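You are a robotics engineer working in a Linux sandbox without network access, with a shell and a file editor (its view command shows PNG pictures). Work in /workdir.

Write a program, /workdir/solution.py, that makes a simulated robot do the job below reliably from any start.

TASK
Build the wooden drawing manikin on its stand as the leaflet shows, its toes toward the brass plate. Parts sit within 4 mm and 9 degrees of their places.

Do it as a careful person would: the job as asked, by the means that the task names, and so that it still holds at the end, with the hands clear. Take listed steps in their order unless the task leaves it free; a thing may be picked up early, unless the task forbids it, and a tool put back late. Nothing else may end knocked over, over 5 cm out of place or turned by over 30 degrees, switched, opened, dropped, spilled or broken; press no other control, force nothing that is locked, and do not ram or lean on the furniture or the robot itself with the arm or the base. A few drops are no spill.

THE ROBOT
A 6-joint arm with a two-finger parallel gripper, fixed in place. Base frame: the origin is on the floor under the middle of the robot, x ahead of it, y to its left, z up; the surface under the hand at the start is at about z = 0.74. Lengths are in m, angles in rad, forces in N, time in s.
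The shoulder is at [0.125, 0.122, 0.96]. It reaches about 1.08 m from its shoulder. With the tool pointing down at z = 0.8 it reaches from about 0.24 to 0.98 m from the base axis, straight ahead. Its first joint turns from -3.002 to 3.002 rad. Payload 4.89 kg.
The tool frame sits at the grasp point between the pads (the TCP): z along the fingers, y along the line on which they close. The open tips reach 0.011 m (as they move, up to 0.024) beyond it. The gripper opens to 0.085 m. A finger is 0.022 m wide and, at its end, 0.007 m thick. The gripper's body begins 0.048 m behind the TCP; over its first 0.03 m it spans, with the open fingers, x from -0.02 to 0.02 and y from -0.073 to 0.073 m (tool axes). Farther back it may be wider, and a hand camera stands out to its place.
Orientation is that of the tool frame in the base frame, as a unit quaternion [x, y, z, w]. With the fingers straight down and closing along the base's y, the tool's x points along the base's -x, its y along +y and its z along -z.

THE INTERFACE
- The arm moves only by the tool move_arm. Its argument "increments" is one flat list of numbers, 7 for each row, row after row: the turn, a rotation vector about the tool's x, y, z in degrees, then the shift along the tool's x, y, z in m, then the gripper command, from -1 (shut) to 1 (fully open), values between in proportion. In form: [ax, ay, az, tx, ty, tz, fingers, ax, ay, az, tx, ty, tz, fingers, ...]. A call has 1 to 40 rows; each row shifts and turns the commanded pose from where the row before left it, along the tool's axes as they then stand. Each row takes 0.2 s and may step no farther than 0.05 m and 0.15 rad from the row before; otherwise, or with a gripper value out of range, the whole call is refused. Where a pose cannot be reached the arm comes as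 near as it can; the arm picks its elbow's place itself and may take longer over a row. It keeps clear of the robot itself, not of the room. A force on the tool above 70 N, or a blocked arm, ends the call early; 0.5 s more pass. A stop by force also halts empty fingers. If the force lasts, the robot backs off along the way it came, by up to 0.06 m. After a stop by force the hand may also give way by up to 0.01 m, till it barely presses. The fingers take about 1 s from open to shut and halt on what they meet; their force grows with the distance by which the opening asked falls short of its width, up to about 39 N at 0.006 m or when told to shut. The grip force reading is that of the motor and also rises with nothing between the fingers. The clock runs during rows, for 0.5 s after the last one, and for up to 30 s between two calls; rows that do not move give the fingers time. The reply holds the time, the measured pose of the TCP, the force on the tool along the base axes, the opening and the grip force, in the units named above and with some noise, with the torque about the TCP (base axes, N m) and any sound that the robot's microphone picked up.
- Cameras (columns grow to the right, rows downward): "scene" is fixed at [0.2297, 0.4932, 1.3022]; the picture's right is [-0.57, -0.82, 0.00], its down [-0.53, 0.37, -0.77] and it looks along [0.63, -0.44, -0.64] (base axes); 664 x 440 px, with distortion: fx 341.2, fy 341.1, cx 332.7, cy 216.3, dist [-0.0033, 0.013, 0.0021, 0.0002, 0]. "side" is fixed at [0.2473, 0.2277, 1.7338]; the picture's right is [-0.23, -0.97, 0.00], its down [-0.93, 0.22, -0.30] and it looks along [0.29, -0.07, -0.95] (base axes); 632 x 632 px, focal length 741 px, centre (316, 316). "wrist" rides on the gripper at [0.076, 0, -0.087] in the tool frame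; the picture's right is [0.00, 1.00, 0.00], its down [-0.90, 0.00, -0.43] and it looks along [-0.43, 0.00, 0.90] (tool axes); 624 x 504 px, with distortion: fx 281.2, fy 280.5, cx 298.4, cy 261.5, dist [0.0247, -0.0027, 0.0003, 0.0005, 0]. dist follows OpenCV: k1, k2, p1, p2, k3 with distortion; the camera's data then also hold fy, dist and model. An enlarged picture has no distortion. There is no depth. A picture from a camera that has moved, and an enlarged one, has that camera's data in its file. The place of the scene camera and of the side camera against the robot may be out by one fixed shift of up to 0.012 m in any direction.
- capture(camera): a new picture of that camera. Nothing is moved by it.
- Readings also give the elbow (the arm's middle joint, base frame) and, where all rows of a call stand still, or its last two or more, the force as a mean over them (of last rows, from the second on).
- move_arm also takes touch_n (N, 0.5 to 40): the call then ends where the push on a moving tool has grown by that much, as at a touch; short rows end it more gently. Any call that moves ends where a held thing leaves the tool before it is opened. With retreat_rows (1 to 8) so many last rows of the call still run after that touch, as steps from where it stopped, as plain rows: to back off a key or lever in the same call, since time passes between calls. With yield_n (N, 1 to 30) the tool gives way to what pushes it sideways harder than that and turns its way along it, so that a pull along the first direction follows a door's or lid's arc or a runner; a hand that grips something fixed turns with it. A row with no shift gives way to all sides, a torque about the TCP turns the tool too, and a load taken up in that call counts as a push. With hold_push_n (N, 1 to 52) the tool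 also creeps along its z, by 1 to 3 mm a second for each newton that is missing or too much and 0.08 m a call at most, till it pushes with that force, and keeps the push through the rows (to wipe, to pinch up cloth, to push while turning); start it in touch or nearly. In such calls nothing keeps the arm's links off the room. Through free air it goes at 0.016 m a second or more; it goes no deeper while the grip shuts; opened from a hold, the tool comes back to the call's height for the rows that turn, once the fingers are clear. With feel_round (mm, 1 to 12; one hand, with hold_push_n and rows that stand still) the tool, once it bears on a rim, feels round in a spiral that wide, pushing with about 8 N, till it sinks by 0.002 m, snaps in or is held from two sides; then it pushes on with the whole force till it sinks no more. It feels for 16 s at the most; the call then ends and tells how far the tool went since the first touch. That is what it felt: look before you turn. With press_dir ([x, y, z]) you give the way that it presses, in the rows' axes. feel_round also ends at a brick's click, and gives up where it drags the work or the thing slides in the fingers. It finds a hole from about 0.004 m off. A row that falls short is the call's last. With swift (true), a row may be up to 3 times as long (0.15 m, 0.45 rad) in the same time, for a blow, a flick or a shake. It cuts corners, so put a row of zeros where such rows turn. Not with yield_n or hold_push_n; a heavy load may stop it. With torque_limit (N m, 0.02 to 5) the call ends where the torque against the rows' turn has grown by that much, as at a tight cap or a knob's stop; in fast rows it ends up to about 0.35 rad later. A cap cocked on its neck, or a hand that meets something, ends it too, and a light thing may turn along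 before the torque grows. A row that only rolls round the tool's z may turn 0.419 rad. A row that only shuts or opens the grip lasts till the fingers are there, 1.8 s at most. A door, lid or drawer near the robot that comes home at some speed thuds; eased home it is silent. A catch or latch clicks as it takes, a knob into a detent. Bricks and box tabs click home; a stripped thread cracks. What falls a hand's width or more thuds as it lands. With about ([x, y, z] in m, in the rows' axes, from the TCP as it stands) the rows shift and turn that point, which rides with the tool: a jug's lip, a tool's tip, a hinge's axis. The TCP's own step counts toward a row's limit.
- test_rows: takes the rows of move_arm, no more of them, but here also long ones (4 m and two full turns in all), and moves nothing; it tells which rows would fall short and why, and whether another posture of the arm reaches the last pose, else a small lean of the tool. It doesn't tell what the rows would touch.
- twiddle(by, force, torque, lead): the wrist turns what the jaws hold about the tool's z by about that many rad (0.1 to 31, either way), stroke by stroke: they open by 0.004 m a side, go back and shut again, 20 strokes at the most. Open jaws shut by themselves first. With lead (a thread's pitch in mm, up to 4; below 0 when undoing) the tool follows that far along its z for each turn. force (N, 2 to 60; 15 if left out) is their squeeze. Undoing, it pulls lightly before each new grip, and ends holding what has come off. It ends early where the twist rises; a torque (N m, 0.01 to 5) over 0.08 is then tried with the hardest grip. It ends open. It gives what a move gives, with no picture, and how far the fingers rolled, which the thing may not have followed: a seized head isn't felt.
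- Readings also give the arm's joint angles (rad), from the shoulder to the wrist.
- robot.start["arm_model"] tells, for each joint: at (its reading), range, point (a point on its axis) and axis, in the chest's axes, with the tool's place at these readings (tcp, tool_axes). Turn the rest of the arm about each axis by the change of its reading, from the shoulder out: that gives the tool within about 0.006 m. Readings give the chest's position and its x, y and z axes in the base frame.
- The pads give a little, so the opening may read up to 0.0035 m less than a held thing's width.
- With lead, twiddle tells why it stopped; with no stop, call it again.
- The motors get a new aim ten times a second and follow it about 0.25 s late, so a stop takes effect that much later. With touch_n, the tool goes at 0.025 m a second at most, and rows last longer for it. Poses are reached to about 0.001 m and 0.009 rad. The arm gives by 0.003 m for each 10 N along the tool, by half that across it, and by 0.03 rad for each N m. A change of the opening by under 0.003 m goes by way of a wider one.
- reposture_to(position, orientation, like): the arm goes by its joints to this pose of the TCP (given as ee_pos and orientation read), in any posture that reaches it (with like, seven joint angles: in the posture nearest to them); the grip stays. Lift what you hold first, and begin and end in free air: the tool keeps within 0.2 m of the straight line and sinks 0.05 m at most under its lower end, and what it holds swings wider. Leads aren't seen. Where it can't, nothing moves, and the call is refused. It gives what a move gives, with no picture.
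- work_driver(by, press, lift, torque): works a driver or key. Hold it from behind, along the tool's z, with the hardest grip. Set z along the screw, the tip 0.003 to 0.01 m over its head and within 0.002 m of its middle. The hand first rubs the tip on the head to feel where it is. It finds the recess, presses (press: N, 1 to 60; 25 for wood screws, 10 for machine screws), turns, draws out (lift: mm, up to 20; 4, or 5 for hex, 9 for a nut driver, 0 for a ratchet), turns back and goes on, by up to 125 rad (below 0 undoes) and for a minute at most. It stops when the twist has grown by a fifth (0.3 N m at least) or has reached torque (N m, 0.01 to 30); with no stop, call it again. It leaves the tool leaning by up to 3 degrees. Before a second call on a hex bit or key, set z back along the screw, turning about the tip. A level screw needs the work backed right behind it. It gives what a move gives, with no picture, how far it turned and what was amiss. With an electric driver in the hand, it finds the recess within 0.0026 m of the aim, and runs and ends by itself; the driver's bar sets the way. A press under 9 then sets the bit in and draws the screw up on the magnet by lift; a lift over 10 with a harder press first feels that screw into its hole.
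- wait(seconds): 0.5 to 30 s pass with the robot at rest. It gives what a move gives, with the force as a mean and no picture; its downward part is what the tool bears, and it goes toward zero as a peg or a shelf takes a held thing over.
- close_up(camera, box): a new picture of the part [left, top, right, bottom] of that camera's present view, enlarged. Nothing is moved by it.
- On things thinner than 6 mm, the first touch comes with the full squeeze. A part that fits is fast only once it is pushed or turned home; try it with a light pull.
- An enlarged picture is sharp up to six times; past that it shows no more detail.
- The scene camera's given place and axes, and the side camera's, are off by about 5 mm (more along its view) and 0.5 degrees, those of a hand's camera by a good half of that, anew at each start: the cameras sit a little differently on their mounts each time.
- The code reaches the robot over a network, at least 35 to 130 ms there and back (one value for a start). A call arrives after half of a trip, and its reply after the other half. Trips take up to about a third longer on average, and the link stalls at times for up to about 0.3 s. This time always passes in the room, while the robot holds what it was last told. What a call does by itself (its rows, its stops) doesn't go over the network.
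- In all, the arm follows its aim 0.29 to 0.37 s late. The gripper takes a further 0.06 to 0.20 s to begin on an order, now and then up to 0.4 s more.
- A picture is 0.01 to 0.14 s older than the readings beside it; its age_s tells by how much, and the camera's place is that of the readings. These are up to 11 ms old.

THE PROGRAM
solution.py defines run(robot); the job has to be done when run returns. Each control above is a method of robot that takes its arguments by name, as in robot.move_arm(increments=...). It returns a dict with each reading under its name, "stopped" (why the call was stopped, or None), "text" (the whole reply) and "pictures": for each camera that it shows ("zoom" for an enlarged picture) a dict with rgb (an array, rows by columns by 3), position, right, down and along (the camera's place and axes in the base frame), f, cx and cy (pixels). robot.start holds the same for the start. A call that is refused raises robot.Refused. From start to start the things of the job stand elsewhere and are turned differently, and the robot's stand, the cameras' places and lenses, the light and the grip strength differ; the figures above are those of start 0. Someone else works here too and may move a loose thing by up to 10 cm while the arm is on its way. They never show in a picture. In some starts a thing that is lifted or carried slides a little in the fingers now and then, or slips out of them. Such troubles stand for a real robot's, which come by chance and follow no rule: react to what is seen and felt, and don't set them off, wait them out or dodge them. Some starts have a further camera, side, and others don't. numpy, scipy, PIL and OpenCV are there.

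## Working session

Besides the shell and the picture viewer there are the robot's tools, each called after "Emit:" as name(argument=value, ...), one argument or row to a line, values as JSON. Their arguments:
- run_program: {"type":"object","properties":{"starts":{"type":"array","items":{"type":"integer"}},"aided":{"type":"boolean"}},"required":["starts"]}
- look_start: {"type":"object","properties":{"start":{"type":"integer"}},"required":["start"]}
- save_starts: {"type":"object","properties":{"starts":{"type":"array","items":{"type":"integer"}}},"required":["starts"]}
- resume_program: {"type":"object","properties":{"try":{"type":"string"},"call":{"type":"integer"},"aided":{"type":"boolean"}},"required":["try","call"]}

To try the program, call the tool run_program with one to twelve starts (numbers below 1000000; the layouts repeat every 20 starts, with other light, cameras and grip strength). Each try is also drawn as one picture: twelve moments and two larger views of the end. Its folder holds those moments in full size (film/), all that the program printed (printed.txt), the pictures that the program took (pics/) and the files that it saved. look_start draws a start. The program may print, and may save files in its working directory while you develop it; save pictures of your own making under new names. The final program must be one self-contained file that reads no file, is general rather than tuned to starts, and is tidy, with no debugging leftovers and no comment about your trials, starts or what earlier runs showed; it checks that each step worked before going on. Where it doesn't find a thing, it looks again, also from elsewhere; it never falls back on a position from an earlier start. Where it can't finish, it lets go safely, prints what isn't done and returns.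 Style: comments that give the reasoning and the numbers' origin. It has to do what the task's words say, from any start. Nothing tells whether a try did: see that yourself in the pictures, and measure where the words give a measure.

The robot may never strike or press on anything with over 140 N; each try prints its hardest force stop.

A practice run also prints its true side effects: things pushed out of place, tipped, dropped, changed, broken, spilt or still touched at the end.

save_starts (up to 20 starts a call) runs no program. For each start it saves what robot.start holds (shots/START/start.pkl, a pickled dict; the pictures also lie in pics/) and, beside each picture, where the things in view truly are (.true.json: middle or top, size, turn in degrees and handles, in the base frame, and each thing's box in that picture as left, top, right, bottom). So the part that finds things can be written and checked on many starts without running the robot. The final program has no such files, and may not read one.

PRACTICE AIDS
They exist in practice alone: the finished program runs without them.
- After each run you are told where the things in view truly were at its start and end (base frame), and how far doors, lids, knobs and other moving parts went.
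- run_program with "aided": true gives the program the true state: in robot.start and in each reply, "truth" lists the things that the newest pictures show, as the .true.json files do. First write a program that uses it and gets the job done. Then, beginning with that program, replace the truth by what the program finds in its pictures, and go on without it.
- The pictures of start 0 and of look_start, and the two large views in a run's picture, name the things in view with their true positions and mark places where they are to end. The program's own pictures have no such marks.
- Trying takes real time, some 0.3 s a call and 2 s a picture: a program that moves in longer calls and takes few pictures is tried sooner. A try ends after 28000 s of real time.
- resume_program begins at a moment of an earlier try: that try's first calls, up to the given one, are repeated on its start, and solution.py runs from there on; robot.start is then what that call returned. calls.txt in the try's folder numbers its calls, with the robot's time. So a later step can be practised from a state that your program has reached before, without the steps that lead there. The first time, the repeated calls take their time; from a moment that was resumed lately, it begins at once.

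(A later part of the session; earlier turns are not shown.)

```bash
cd /workdir; cat src/j_job.py src/z_run.py
```

```text
# ---------------------------------------------------------------- the job

# With how many newtons a part is pushed home: first, and if that isn't enough. The chamfers turn a push into a
# sideways force, and at shoulder height 1 N of that tips the stand; an elbow sinks under even less.
PUSHES = {"foot": (3.5, 7), "shin": (3.5, 7), "thigh": (3.5, 7), "pelvis": (2.5, 5), "waist ball": (2.5, 5),
          "chest": (2.5, 5), "head": (2.5, 5), "upper arm": (2.5,), "forearm": (0.7,)}
# Where the socket is tried, round by round: (along the camera's view, across it). A chamfer catches 1.6 mm of error;
# the arm's own error is new with each move, and the camera is least sure along its view.
PROBES = [[(0, 0)], [(0, 0), (1.6, 0), (-1.6, 0)], [(0, 1.5), (0, -1.5), (3, 0), (-3, 0)]]
# An arm that is let go tips about the rim of its shoulder till the peg holds it.
SAG = shift(10.5, 0, 0) @ about("y", 3.7) @ shift(-10.5, 0, 0)


class Seat:
    """A part's place, on the seats below. plunge is how far above that place its socket meets the peg, pin or rod.

    The chest has some play on the rod and each arm on its shoulder, so the place of an arm's part is given in
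    the frame of the part that carries it; any other in that of the stand.
    """

    def __init__(self, kind, x, z, plunge, below=(), yaw=0):
        self.kind, self.plunge, self.below = kind, plunge, below
        self.pose = upright((x, 0, z), yaw)
        self.carrier = below[0] if kind in ("upper arm", "forearm") else None
        self.sag = SAG if kind == "upper arm" else np.eye(4)
        self.part = None


def seats():
    """In the leaflet's order. Each height is the one below plus that part's own; the rod ends at 233, the pins at 50."""
    feet = [Seat("foot", x, 20, 30) for x in (-16, 16)]
    shins = [Seat("shin", x, 40, 10, [foot]) for x, foot in zip((-16, 16), feet)]
    thighs = [Seat("thigh", x, 98, 10, [shin]) for x, shin in zip((-16, 16), shins)]
    pelvis = Seat("pelvis", 0, 158, 75, thighs)
    ball = Seat("waist ball", 0, 186, 47, [pelvis])
    chest = Seat("chest", 0, 204, 29, [ball])
    head = Seat("head", 0, 261.15, 10, [chest])
    arms = [Seat("upper arm", x, 34.07, 10, [chest], yaw) for x, yaw in ((-42, 180), (42, 0))]
    return feet + shins + thighs + [pelvis, ball, chest, head] + arms + [Seat("forearm", 52, 14.57, 10, [arm]) for arm in arms]


class Job(Handler):
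    def __init__(self, robot):
        super().__init__(robot)
        self.seats = seats()
        self.lost_near = None   # where a part was missed that has not been looked for yet
        self.shaken = False     # whether something may have shifted the stand or knocked a part off it

    def lose(self, thing):
        """Have a part looked for afresh, round where it was."""
        self.lost_near = thing.middle
        self.forget(thing)

    def place_of(self, seat):
        return (seat.carrier.part if seat.carrier else self.room.stand).pose @ seat.pose

    def ends_of(self, seat):
        return [self.place_of(seat) @ about("z", yaw) for yaw in ALIKE[seat.kind]]

    def nearest_end(self, seat, thing):
        return min(self.ends_of(seat), key=lambda end: apart(end, thing.pose)[1])

    def height_on(self, seat, thing, over=4):
        """How far above its place a part is that has the seat's peg, pin or rod in its socket, or at most over mm
        under it; else None."""
        x, y, z = (inverse(self.place_of(seat)) @ thing.pose)[:3, 3]
        return z if np.hypot(x, y) < 8 and z < seat.plunge + over and lean_of(thing.pose) < 20 else None

    # ------------------------------------------------------------ looking at what is built

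    def follow_play(self, seats, views):
        """Fit the parts on these seats, each with all that it carries, within the play of its socket."""
        for seat in seats:
            parts = [seat.part]
            for other in self.seats:
                if other.part and other.carrier and other.carrier.part in parts:
                    parts.append(other.part)
            play = 0.7 if seat.carrier else 0.4
            fit = self.fit([seat.part], views, (play, play, 0.1, 0.1, 0.1, 3), 4, seat.part.pose)
            for part in parts if fit.match > 0.5 and fit.points > 25 else []:
                part.pose = fit.change @ part.pose

    def measure_carrier(self, seat):
        """From straight above the seat of an arm's part: where the play of chest and upper arm has put it."""
        carriers = [carrier for carrier in (seat.carrier.carrier, seat.carrier) if carrier]
        now = yaw_of(self.arm.aim @ about("x", 180))
        choices = [(distance, now + turn, 0) for distance in (220, 260, 320) for turn in (0, 45, -45, 90, -90, 135, -135, 180)]
        if self.view_from(self.place_of(seat)[:3, 3], choices, (0, -0.42, 1)):
            for carrier in carriers:
                self.follow_play([carrier], [self.zoom(np.vstack([carrier.part.corners + 6, carrier.part.corners - 6]))])

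    def side_views(self, things):
        """For each of these parts on the stand, its pictures from the manikin's left and right."""
        points, views = np.vstack([thing.corners for thing in things]), [[] for _ in things]
        for turn in (-50, 50):
            choices = [(distance, yaw_of(self.room.stand.pose) - 90 + side + turn + more, tilt)
                       for more in (0, 20, -20) for side in (0, 180) for distance in range(280, 500, 40) for tilt in (35, 20)]
            if self.view_from((points.min(0) + points.max(0)) / 2, choices, (0, -0.2, 1)):
                for thing, its_views in zip(things, views):
                    its_views.append(self.zoom((thing.middle + CUBE * (thing.shape.radius + 5) * 0.8)))
        return views

    def find_on(self, seat, thing, views, starts):
        """The pose near its seat in which the views show a part best, fitted from each of starts; or None."""
        play, best = 1.5 if seat.carrier else 0.5, (0.5, None)
        for index, start in enumerate(starts):
            freedom = (2, 2, 3, 5, 5, 6) if index else (play, play, 3, 1, 1, 3)
            thing.pose = start
            fit = self.fit([thing], views, freedom, 3, start)
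            # The first start is the likeliest, so another must fit clearly better.
            if fit.points >= 25 and fit.match - 0.08 * bool(index) > best[0]:
                best = fit.match - 0.08 * bool(index), fit.change @ start
        thing.pose = starts[0] if best[1] is None else best[1]
        return best[1]

    def is_home(self, seat, thing):
        """Within three quarters of the task's 4 mm and 9 degrees, which leaves the rest for the camera's error."""
        off = inverse(self.nearest_end(seat, thing) @ seat.sag) @ thing.pose
        return np.linalg.norm(off[:3, 3]) < 3 and lean_of(off) < 6.5 and (ALIKE[seat.kind] is ROUND or abs(yaw_of(off)) < 6.5)

    def examine(self, seat, thing, views):
        """Tell from side views whether a part is home. One that has stuck sits higher, and may lean; a forearm
        has nothing that keeps it from being turned."""
        end = self.nearest_end(seat, thing) @ seat.sag
        heights = sorted({0, 5, 10, *range(int(seat.plunge), 10, -5)})
        starts = [end] + [end @ shift(0, 0, height) for height in heights] \
            + [end @ shift(0, 0, 6) @ about(axis, lean) for axis in "xy" for lean in (-10, 10)] \
            + [end @ about("z", yaw) for yaw in (-60, -30, 30, 60, 90) if seat.kind == "forearm"]
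        if self.find_on(seat, thing, views, starts) is None:
            raise Lost(thing, "did not stay on")
        if not self.is_home(seat, thing):
            raise Trouble(f"the {thing.kind} is not home")

    def check_seat(self, seat, thing):
        """See that the part just let go is home: from where the hand is, and in doubt from two sides."""
        if self.find_on(seat, thing, [self.zoom(thing.corners)], [thing.pose @ seat.sag]) is None \
                or not self.is_home(seat, thing):
            self.examine(seat, thing, self.side_views([thing])[0])
        thing.pose = self.nearest_end(seat, thing) @ seat.sag   # the socket is more exact than the camera
        seat.part = thing
        self.room.built.append(thing)

    def inspect(self):
        """Measure the stand anew and look at the parts that carry nothing: if these are home, so is all below them."""
        self.measure_stand()
        filled = [seat for seat in self.seats if seat.part]
        tops = [seat for seat in filled if not any(seat in other.below for other in filled)]
        for seat in tops:
            if seat.carrier:
                self.measure_carrier(seat)
        for seat, views in zip(tops, self.side_views([seat.part for seat in tops]) if tops else []):
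            thing, pose = seat.part, seat.part.pose
            try:
                self.examine(seat, thing, views)
            except Trouble:
                seat.part = None
                self.room.built.remove(thing)
                raise
            thing.pose = pose
        self.shaken = False

    # ------------------------------------------------------------ fitting a part

    def press(self, seat, end):
        """Lower the part along its seat's axis, giving way to what the chamfers tell. Gives the height that is left."""
        arm, pushes = self.arm, list(PUSHES[seat.kind])

        def height(tool):
            return (inverse(end) @ tool @ self.load.grip)[2, 3]

        for _ in range(10):
            arm.feel(shift(*-end[:3, 2] * (height(arm.aim) + 3)) @ arm.aim, pushes[0], 2)
            if height(arm.pose) < 1.5:
                break
            arm.rest()
            sideways = arm.force * (1, 1, 0)
            if np.linalg.norm(sideways) > 0.7 + 0.15 * abs(arm.force[2]):
                # The arm gives 0.15 mm for each newton; a little more gets it off the chamfer.
                arm.send([shift(*unit(sideways) * min(0.35 + 0.15 * np.linalg.norm(sideways), 1)) @ arm.aim])
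            elif len(pushes) > 1:
                pushes.pop(0)
            else:
                break
        return height(arm.pose)

    def insert(self, seat, end, probes):
        """Try the socket at each of the probes. Tells whether it went on so far that the part can be let go."""
        arm = self.arm
        entry = end @ shift(0, 0, seat.plunge + 2.5) @ inverse(self.load.grip)
        along, across = unit(entry[:3, 0] * (1, 1, 0)), unit(entry[:3, 1] * (1, 1, 0))
        for a, b in probes:
            arm.feel(shift(*along * a + across * b) @ entry, PUSHES[seat.kind][-1])
            self.press(seat, end)
            slid = self.load_has_slid()
            # With 6.5 mm of the peg in its socket it stays on, and mostly drops home by itself.
            if (inverse(end) @ self.load.thing.pose)[2, 3] < seat.plunge - 6.5:
                return True
            arm.go(shift(*end[:3, 2] * (entry[2, 3] - arm.aim[2, 3] + 5 * slid)) @ arm.aim, 4)
            if slid:
                break
        return False

    def place(self, seat):
        """Take the part in the fingers to its seat, and let go of it there."""
        end = None

        def hover():
            """The pose for the last look. A leg passes the rod by under 2 mm, so it keeps 8 mm farther off."""
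            nonlocal end
            end = self.best_end(self.ends_of(seat))
            if end is None:
                raise NoWay(f"the {seat.kind} has slid too far in the fingers")
            out = (end[:3, 3] - self.room.stand.pose[:3, 3]) * (1, 1, 0) / 2 * (seat.carrier is None)
            return shift(*out) @ end @ shift(0, 0, seat.plunge + 15) @ inverse(self.load.grip)

        for probes in PROBES:
            if probes is not PROBES[0] and seat.carrier:
                self.measure_carrier(seat)
            self.reach(hover)
            if self.insert(seat, end, probes):
                return self.let_go(end)
            self.shaken = probes is not PROBES[0]
        raise Trouble(f"the {seat.kind} does not go on")

    def reseat(self, seat):
        """Set a part straight that has stuck on its way down, and push it home. Pulling might lift what is below."""
        arm, load = self.arm, self.load
        end, height = self.nearest_end(seat, load.thing), self.height_on(seat, load.thing) or 0
        arm.follow(line(arm.aim, end @ shift(0, 0, height) @ inverse(load.grip), 1, 2))
        if self.press(seat, end) > seat.plunge - 6.5:
            raise Trouble(f"the {seat.kind} is stuck")
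        self.let_go(end)

    def unload(self, seat):
        """Get the hand empty after a mishap."""
        arm, load, thing = self.arm, self.load, self.load.thing
        arm.rest()
        thing.pose = arm.pose @ load.grip
        height = self.height_on(seat, thing, 40)
        if arm.gap > load.gap - 6:
            if height is not None and height < seat.plunge + 10:
                arm.feel(shift(0, 0, seat.plunge + 15 - height) @ arm.aim, 10)
            self.put_aside()
            return self.lose(thing)
        self.shaken = True
        if height is not None:   # it may have fallen home
            self.let_go(self.nearest_end(seat, thing))
            return self.check_seat(seat, thing)
        self.load = None
        raise Lost(thing, "slipped out of the fingers")

    # ------------------------------------------------------------ the whole of it

    def step(self, seat):
        """Get one part onto the seat, or at least to where it can be taken there."""
        if self.lost_near is not None or seat.kind not in [thing.kind for thing in self.loose]:
            self.search(seat.kind, self.lost_near)
            self.lost_near = None
        if seat.carrier:
            self.measure_carrier(seat)
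        parts = [thing for thing in self.loose if thing.kind == seat.kind]
        if self.misses:
            self.allow_brushing(parts[0])
        stuck = [thing for thing in parts if self.height_on(seat, thing) is not None]
        # One that has fallen over is first stood up on the table: the slanting grip for that holds poorly.
        standing = [thing for thing in parts if lean_of(thing.pose) < 5]
        plans = [(plan, thing) for thing in stuck or standing if (plan := self.best_grip(thing, self.ends_of(seat)))]
        direct = bool(plans)
        plans = plans or [(plan, thing) for thing in parts if (plan := self.halfway(thing, self.place_of(seat)))]
        if not plans:   # make room round it
            near = [thing for thing in self.loose if 0 < np.linalg.norm(thing.middle - parts[0].middle) < 80]
            plans = [(plan, thing) for thing in near if (plan := self.halfway(thing, thing.pose))]
        if not plans:
            if shove := self.best_shove(parts[0]):
                self.shove(parts[0], *shove)
            raise Lost(parts[0], "lay where it could not be gripped")
        (_, grip, end), thing = min(plans, key=lambda plan: plan[0][0])
        self.take(thing, grip)
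        if thing in stuck:
            self.reseat(seat)
        else:
            self.lift()
            if not direct:
                self.set_down([end])
                return self.lose(thing)
            self.place(seat)
        self.check_seat(seat, thing)
        self.misses = []

    def order_legs(self):
        """Of two parts side by side, that one goes first whose seat would be harder to get at beside the other."""
        for index in (0, 2, 4):
            pair, costs = self.seats[index:index + 2], []
            for seat, other in (pair, pair[::-1]):
                self.room.things.append(Thing(other.kind, self.place_of(other)))
                costs.append(self.last_grips(seat.kind, self.place_of(seat))[0][0])
                self.room.things.pop()
            self.seats[index:index + 2] = pair if costs[0] >= costs[1] else pair[::-1]

    def build(self):
        self.find_scene()
        self.measure_stand(calibrate=True)
        self.search("foot")
        self.order_legs()
        tries = collections.Counter()
        while True:
            seat = next((seat for seat in self.seats if not seat.part), None)
            tries[seat] += 1
            if tries[seat] > 24:
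                raise Hopeless("trying again has not helped")
            try:
                if self.load:
                    self.unload(seat)
                elif self.shaken or not seat:
                    self.inspect()
                    if not seat:
                        return
                else:
                    self.step(seat)
            except Trouble as trouble:
                print(f"Trying again: {trouble}.")
                self.misses.append(self.arm.pose)
                if isinstance(trouble, Lost):
                    self.lose(trouble.thing)

    def give_up(self):
        """Put down what is held, and take the hand clear."""
        if self.load:
            with contextlib.suppress(Trouble):
                self.put_aside()
        if self.room.stand and not self.load:
            self.look_down_on(self.room.stand.middle)


def run(robot):
    job = Job(robot)
    try:
        job.build()
        print("The manikin is built.")
    except (Trouble, Hopeless, robot.Refused) as reason:
        print(f"Stopped: {reason}. Not on the stand:", ", ".join(seat.kind for seat in job.seats if not seat.part) or "nothing")
        with contextlib.suppress(Trouble, Hopeless, robot.Refused):
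            job.give_up()
```

```bash
cd /workdir; cat src/h_look.py
```

```text
# ---------------------------------------------------------------- looking round

SURVEY_HEIGHT = 1130   # of the TCP: the fingertips then pass 100 mm over the leaflet, the tallest thing on the table
KIT = ["foot", "shin", "thigh", "upper arm", "forearm"] * 2 + ["pelvis", "waist ball", "chest", "head"]


def bearing_of(point):
    return np.degrees(np.arctan2(point[1], point[0]))


class Lookout:
    """Moves the hand's camera about and keeps the room's record of where things are."""

    def __init__(self, robot):
        self.arm = Arm(robot)
        self.room = Room(self.arm.kin)
        self.load = None
        self.missing = list(KIT)   # the kinds of the parts whose place is not known

    @property
    def loose(self):
        return [thing for thing in self.room.things if thing.kind in KIT and thing not in self.room.built
                and not (self.load and thing is self.load.thing)]

    def forget(self, thing):
        self.room.things.remove(thing)
        self.missing.append(thing.kind)

    # ------------------------------------------------------------ pictures

    def way_to(self, goal, opening=None):
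        """The best way to goal that the robot itself agrees to, as Room.routes gives them; or None."""
        arm, room = self.arm, self.room
        ways = room.carries(arm.aim, goal, self.load) if self.load else room.routes(arm.aim, goal, (arm.gap, opening or arm.gap))
        for across, inward in itertools.islice(ways, 24):
            anywhere, at_goal = arm.objections(across + inward)
            if not anywhere:
                return across, inward
            if at_goal:
                break
        return None

    def view_from(self, point, choices, ray=(0, 0, 1)):
        """Go to the first free place of choices (distance, azimuth, tilt) that has point on that ray of the camera."""
        arm, room = self.arm, self.room
        for distance, azimuth, tilt in choices:
            turn = pointing(azimuth, tilt)
            goal = shift(*point - moved(turn @ arm.mount, unit(ray) * distance)) @ turn
            lower = shift(0, 0, -20) @ goal
            if room.keeps_off(lower, arm.gap) and room.passable(lower, arm.gap, self.load) \
                    and room.clearance(goal, arm.gap, self.load) > 25 and (way := self.way_to(goal)):
                arm.travel(way[0] + way[1])
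                return True
        return False

    def zoom(self, points):
        """A picture that these points just fill, enlarged at most the six times that stay sharp."""
        lens = self.arm.lens
        size = np.array(lens["rgb"].shape[1::-1])
        local = moved(inverse(self.arm.pose @ self.arm.mount), points)
        at = lens["f"] * local[:, :2] / np.maximum(local[:, 2:], 10) + [lens["cx"], lens["cy"]]
        low, high = np.clip(at.min(0), 0, size), np.clip(at.max(0), 0, size)
        half = size / 2 * np.clip(((high - low + 24) / size).max(), 1 / 6, 1)
        middle = np.clip((low + high) / 2, half, size - half)
        return self.arm.picture(tuple(np.round(np.r_[middle - half, middle + half])))

    def tiles(self):
        """The upper three fifths of the picture, which the fingers leave free, in two halves that overlap."""
        height, width = self.arm.lens["rgb"].shape[:2]
        return [self.arm.picture((left * width, 0, (left + 0.6) * width, 0.6 * height)) for left in (0, 0.4)]

    def fit(self, things, views, freedom, doubt, pivot=None, **more):
        if self.load and self.load.thing not in things:
            self.load.thing.pose = views[0].tool @ self.load.grip
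        others = [thing for thing in self.room.things if thing not in things]
        pivot = upright(things[0].pose[:3, 3], 0) if pivot is None else pivot
        return Fit(things, others, views, self.arm.mount, pivot, freedom, doubt, **more)

    def refit(self, thing, views, doubt):
        """Fit a part that lies loose. One on its side may have rolled or may lean on something."""
        tipping = (0.05, 0, 0) if lean_of(thing.pose) < 5 else (0.3, 4, 4)
        return self.fit([thing], views, (doubt, doubt, *tipping, 6), doubt,
                        upright(moved(thing.pose, thing.shape.mass_centre), 0))

    # ------------------------------------------------------------ the stand and what stands round it

    def views_from_above(self, stops):
        """A picture from each of the stops (bearing, azimuth, tilt) that is in reach, high over all things."""
        arm, views = self.arm, []
        for bearing, azimuth, tilt in stops:
            goal = about("z", bearing) @ shift(540, 0, SURVEY_HEIGHT) @ pointing(azimuth, tilt)
            if way := arm.kin.swing(arm.aim, goal, 45):
                arm.travel(way)
                views.append(arm.picture())
        return views

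    def find_leaflet(self, views, stand):
        """The leaflet's pose, or None. Its print gives its plane; where it stands in that plane, its edges tell."""
        rough, width = spot_leaflet(views, self.arm.mount, stand)
        facing = bearing_of(stand if rough is None else moved(rough, (0, 75, 0)))
        if width < 340 and abs(facing + 17) < 50:   # the print is 380 mm wide, so some of it was out of the pictures
            views = views + self.views_from_above([(facing + turn, 180 - 1.5 * turn, 35) for turn in (-10, 10)])
            rough, _ = spot_leaflet(views, self.arm.mount, stand)
        best = 0.75, None
        for along in range(-150, 151, 25) if rough is not None else []:
            leaflet = Thing("leaflet", rough @ shift(along, 0, 0))
            fit = self.fit([leaflet], views, (12, 12, 0.01, 0, 0, 3), 12, leaflet.pose, mount_freedom=(3, 0.3))
            if fit.match > best[0] and fit.points > 100:
                best = fit.match, fit.change @ leaflet.pose
        return best[1]

    def find_scene(self):
        """The stand, the leaflet and, if it shows, the rack: well enough to keep clear of them."""
        arm, room, views = self.arm, self.room, []
        arm.go(shift(0, 0, SURVEY_HEIGHT - arm.aim[2, 3]) @ arm.aim, 40)
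        ahead = [(15, 180, 0), (15, 180, 35), (-17, 180, 35), (-17, 180, 0), (-50, 180, 0), (-50, 180, 35)]
        aside = [(-45, 130, 15), (-30, 180, -15), (-15, 130, 20), (-15, 230, 20), (0, 180, -15), (15, 230, 15)]
        for stops in (ahead[::1 if bearing_of(arm.aim[:3, 3]) > -17 else -1], aside, ahead):
            views += self.views_from_above(stops)
            middle = spot_stand(views, arm.mount, room.table)
            if middle is None:
                continue
            foot = np.r_[middle[:2], room.table]
            cast = table_colour(views, arm.mount, foot)
            arm.cast, views = arm.cast * cast, [view.without(cast) for view in views]
            leaflet = self.find_leaflet(views, foot)
            if leaflet is not None:
                room.stand = Thing("stand", stand_pose(views, arm.mount, middle, room.table))
                room.leaflet = Thing("leaflet", leaflet)
                room.things, room.built = [room.stand, room.leaflet], [room.stand]
                return self.note_rack(views)
        raise Hopeless("the stand and its leaflet are not to be seen")

    def note_rack(self, views):
        """Put the rack on record if it shows. If it has been shifted, so have the parts on it."""
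        room = self.room
        poses = [pose for view in views if (pose := spot_rack(view, view.tool @ self.arm.mount, room.table)) is not None]
        if not poses or room.rack and apart(poses[0], room.rack.pose)[0] < 15:
            return
        for thing in self.loose if room.rack else []:
            if self.ground_at(thing.middle) == room.table + 12:
                self.forget(thing)
        if room.rack:
            room.things.remove(room.rack)
        room.rack = Thing("rack", poses[0])
        room.things.append(room.rack)

    def view_stand(self):
        """Pictures of the stand from all round: steep and flat in turn, and high and low in the picture."""
        stand, views = self.room.stand, []
        for turn, tilt, row in ((60, 25, 0), (120, -10, 0.15), (180, 45, -0.4), (240, -10, 0), (300, 35, -0.3)):
            choices = [(distance, bearing_of(stand.middle) + turn, lean)
                       for distance in range(240, 500, 30) for lean in (tilt, tilt - 15)]
            if self.view_from(moved(stand.pose, (0, 0, 40)), choices, (0, -0.35 if self.load else row, 1)):
                views += [self.zoom(moved(stand.pose, stand.shape.pieces[0].points)), self.arm.picture()]
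        return views

    def move_built(self, change):
        for thing in self.room.built:
            thing.pose = change @ thing.pose

    def respot_stand(self, views):
        """Put the stand's rough pose on record, if it shows in these views."""
        arm, room = self.arm, self.room
        middle = spot_stand(views, arm.mount, room.table)
        if middle is not None:
            self.move_built(stand_pose(views, arm.mount, middle, room.table) @ inverse(room.stand.pose))
        return middle is not None

    def turn_stand(self, views):
        """Fingers and manikin may hide the plate, so try every turn. A fit draws in from 20 degrees off."""
        stand, found = self.room.stand, []
        for yaw in range(0, 360, 20):
            fit = self.fit(self.room.built, views, (6, 6, 0.01, 0, 0, 6), 8)
            found.append((fit.match - 0.08 * bool(yaw), fit.change @ stand.pose))
            self.move_built(stand.pose @ shift(0, -6, 0) @ about("z", 20) @ shift(0, 6, 0) @ inverse(stand.pose))
        self.move_built(max(found, key=lambda pair: pair[0])[1] @ inverse(stand.pose))

    def measure_stand(self, calibrate=False):
        """The stand's exact pose from all round. With calibrate, also the table's height and the camera's true mount."""
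        arm, room = self.arm, self.room
        for turn in (180, 130, 230, 180):
            choices = [(distance, bearing_of(room.stand.middle) + turn, 15) for distance in (560, 520, 480)]
            if self.view_from(room.stand.pose[:3, 3], choices, (0, -0.35, 1)):
                self.respot_stand([arm.picture()])
            views = self.view_stand()
            if len(views) < 6 or not self.respot_stand(views):
                continue
            self.turn_stand(views[1::2])
            fit = self.fit(room.built, views, (6, 6, 1 if calibrate else 0.01, 0, 0, 6), 8,
                           mount_freedom=(4, 0.4) if calibrate else (0, 0))
            # If the stand was shifted between two views, some of them disagree with the rest.
            if fit.match > 0.6 and fit.worst > 0.45:
                self.move_built(fit.change)
                arm.mount, room.table = fit.mount, room.stand.pose[2, 3]
                return
        raise Hopeless("the stand is not to be found")

    def stand_has_moved(self):
        """Whether the stand is no longer where it was, by what shows of it from here. If so, find it again."""
        room = self.room
        fit = self.fit(room.built, [self.arm.picture()], (3, 3, 0.05, 0, 0, 2), 3)
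        distance, angle = apart(room.stand.pose, fit.change @ room.stand.pose)
        # One slanting view may be off by 5 mm or 3 degrees, and by more if it shows only a short piece of the edge.
        if fit.points < 40 or fit.match > 0.45 and (fit.points < 100 or distance < 5.5 and angle < 3.5):
            return False
        self.measure_stand()
        return True

    # ------------------------------------------------------------ loose parts

    def spots(self):
        """Places that cover the strip of table before the leaflet; a scan takes in about 600 x 350 mm."""
        room = self.room
        x = moved(inverse(room.leaflet.pose), room.stand.middle)[0]
        return [moved(room.leaflet.pose, (x + along, -out, 0)) for out, alongs in
                ((220, (-250, 20, 290)), (360, (250, -30, -300)), (80, (-350, -50, 250)), (250, (480, -550)))
                for along in alongs]

    def look_down_on(self, spot, turn=0):
        """From about 450 mm over the spot, with the spot amid the free part of the picture."""
        facing = yaw_of(self.room.leaflet.pose) - 90 + turn
        choices = [(distance, azimuth, tilt) for tilt in (0, 12, 25) for distance in (480, 430)
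                   for azimuth in (facing, bearing_of(spot) + 180 + turn)]
        return self.view_from(np.r_[spot[:2], self.room.table], choices, (0, -0.35, 1))

    def patches(self, view):
        """The patches of wood that nothing known accounts for."""
        room, camera = self.room, view.tool @ self.arm.mount
        known = [(piece, pose) for piece, pose in posed(room.things) if piece.colour != "blue"
                 and piece is not room.stand.shape.pieces[0]]
        zoom = view.f / (camera[2, 3] - room.table)
        margin = cv2.getStructuringElement(cv2.MORPH_ELLIPSE, (int(2 * zoom) * 2 + 1,) * 2)
        covered = cv2.dilate(silhouette(view, camera, known) | hidden(view, camera, []), margin)
        stand = cv2.dilate(silhouette(view, camera, posed([room.stand])), margin, iterations=2)
        found = []
        wood = wood_mask(view, zoom, stand) & ~covered
        for contour in cv2.findContours(wood, cv2.RETR_EXTERNAL, cv2.CHAIN_APPROX_NONE)[0]:
            if contour.min() > 1 and np.all(contour.max(0) < view.size - 2) and cv2.contourArea(contour) > 40:
                mask = cv2.drawContours(np.zeros_like(covered), [contour], -1, 1, cv2.FILLED) & ~covered
                found.append(Patch(view, camera, mask, covered, room.table + 25))
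        # From a forearm seen end on, 15 mm across, to the chest seen flat; and not behind the leaflet's foot.
        return [patch for patch in found if 110 < patch.area < 5000
                and moved(inverse(room.leaflet.pose), patch.place)[1] < 200]

    def patch_at(self, view, place, within):
        near = [patch for patch in self.patches(view) if np.linalg.norm((patch.place - place)[:2]) < within]
        return max(near, key=lambda patch: patch.area, default=None)

    def ground_at(self, place):
        """The height of what a part at this place lies on: rack, stand or table."""
        room = self.room
        if np.all(abs(moved(inverse(room.rack.pose), place)[:2]) < (90, 60)):
            return room.table + 12
        return room.table + 20 * (np.linalg.norm((place - moved(room.stand.pose, (0, -6, 0)))[:2]) < 68)

    def flat_part(self, things, patch, views):
        """Of parts that lie flat, the one that fits best; and how well, from 0 to 1."""
        found = []
        for thing in things:
            fit = self.refit(thing, views, 3)
            thing.pose = fit.change @ thing.pose
            aside = presence(views[-1], views[-1].tool @ self.arm.mount, thing, self.room.things)
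            found.append(((patch.overlap(thing) + fit.match + aside + 0.05 * (lean_of(thing.pose) < 5)) / 3, thing))
        return max(found, key=lambda pair: pair[0], default=(0, None))

    def leaning_part(self, views, place, flat):
        """The missing part that fits the views when it may lie any way, if it does so clearly better than flat."""
        patches = [patch for view in views if (patch := self.patch_at(view, place, 45))]
        if len(patches) < 2:
            return None

        def score(thing, fit):
            return (np.mean([patch.overlap(thing) for patch in patches]) + fit.match) / 2

        best, part = max(0.68, score(flat, self.refit(flat, views, 0.5)) + 0.04 if flat else 0), None
        for thing in [thing for kind in sorted(set(self.missing)) for thing in leaning_guesses(patches, kind)]:
            fit = self.fit([thing], views, (1.5, 1.5, 1.5, 6, 6, 6), 2, upright(thing.middle, 0))
            thing.pose = fit.change @ thing.pose
            if score(thing, fit) > best and thing.corners[:, 2].min() > self.room.table - 3:
                best, part = score(thing, fit), thing
        return part

    def identify(self, view, place):
        """If a missing part fits the patch at this place, seen in view and then from aside, put it on record."""
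        room, patch = self.room, self.patch_at(view, place, 20)
        if not patch or not self.missing:
            return
        ground, few = self.ground_at(patch.place), len(set(self.missing)) <= 3
        things = guesses(patch, sorted(set(self.missing)), ground)
        if not things and not few:
            return
        # From above alone, a foot or a pelvis on its head looks like one that is upright, a thigh like the ball.
        place = np.r_[patch.place[:2], ground + 20]
        views = [view] + self.side_view(place, [view])
        score, part = self.flat_part(things, patch, views)
        part = part if score > 0.73 else None
        if few and score < 0.9:
            part = self.leaning_part(views + self.side_view(place, views), place, part) or part
        if part:
            if part.kind == "forearm" and ground == room.table + 12 and lean_of(part.pose) < 5:
                # Its hand shows its turn only roughly, but it is packed square to the rack.
                part.pose = upright(part.pose[:3, 3], yaw_of(room.rack.pose))
            self.missing.remove(part.kind)
            room.things.append(part)

    def side_view(self, place, earlier):
        """A list of one picture of this place, slanting by 30 degrees from another side than earlier ones; or none."""
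        room, now = self.room, yaw_of(self.arm.aim @ about("x", 180))
        seen_from = np.array([unit((view.tool @ self.arm.mount)[:3, 3] - place) for view in earlier])

        def awkwardness(azimuth):
            way = moved(about("z", azimuth) @ about("y", 30), (0, 0, 1))
            blocked = first_hit(posed(room.things), place + 280 * way, CUBE * 10 - 280 * way)
            in_front = sum(posed(room.things)[i][0].colour in ("steel", "wood", "paper") for i in blocked if i >= 0)
            return abs(wrapped(azimuth - now)) + 300 * np.any(seen_from @ way > 0.9) + 50 * in_front

        azimuths = sorted(now + np.arange(0, 360, 30), key=awkwardness)
        choices = [(distance, azimuth, 18) for some in (azimuths[:6], azimuths) for distance in (280, 360, 440) for azimuth in some]
        return [self.zoom(place + CUBE * (50, 50, 35))] if self.view_from(place, choices, (0, -0.25, 1)) else []

    def scan(self, spot, turn=0):
        """Look down on a spot: strike off the parts that are no longer there, and identify what is new."""
        if not self.look_down_on(spot, turn):
            return
        if self.arm.gap < OPEN - 5:
            self.arm.fingers(OPEN)
        room, views = self.room, self.tiles()
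        self.note_rack(views)
        if room.rack and np.linalg.norm(room.rack.middle - spot) < 150:
            fit = self.fit([room.rack], views, (6, 6, 0.01, 0, 0, 3), 10)
            room.rack.pose = fit.change @ room.rack.pose if fit.match > 0.6 else room.rack.pose
        for view in views:
            for thing in self.loose:
                if presence(view, view.tool @ self.arm.mount, thing, room.things) < 0.5:
                    self.forget(thing)
        places = []
        for view in views if room.rack and self.missing else []:
            for place in [patch.place for patch in self.patches(view)]:
                if np.linalg.norm((place - spot)[:2]) < 330 and all(np.linalg.norm(place - p) > 15 for p in places):
                    places.append(place)
        for view, place in [(self.zoom(place + CUBE * (55, 55, 25)), place) for place in places]:
            self.identify(view, place)

    def search(self, kind, near=None):
        """Look for the missing parts: first near a place, then all over. If one of this kind is not known by
        then, go on from other sides."""
        room = self.room
        for spot in self.spots():
            if not room.rack:
                self.scan(spot)
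        if not room.rack:
            raise Hopeless("the rack is not to be seen")
        if near is None:
            stops = [(room.rack.middle, 0)] + [(spot, 0) for spot in self.spots()[1:]]
        else:
            stops = [(near, 0), (near + (60, 0, 0), 70)] \
                + [(spot, 0) for spot in sorted(self.spots(), key=lambda spot: np.linalg.norm(spot - near))]
        for round_stops in (stops, [(spot + (40, 40, 0), -60) for spot in self.spots()[:9]], stops):
            for spot, turn in round_stops:
                self.scan(spot, turn)
                if not self.missing:
                    return
            if kind in [thing.kind for thing in self.loose]:
                return
            # One part that was taken for another keeps that other from being found, so begin afresh.
            for thing in self.loose if round_stops is not stops else []:
                self.forget(thing)
        raise Hopeless(f"the {kind} is not to be found")
```

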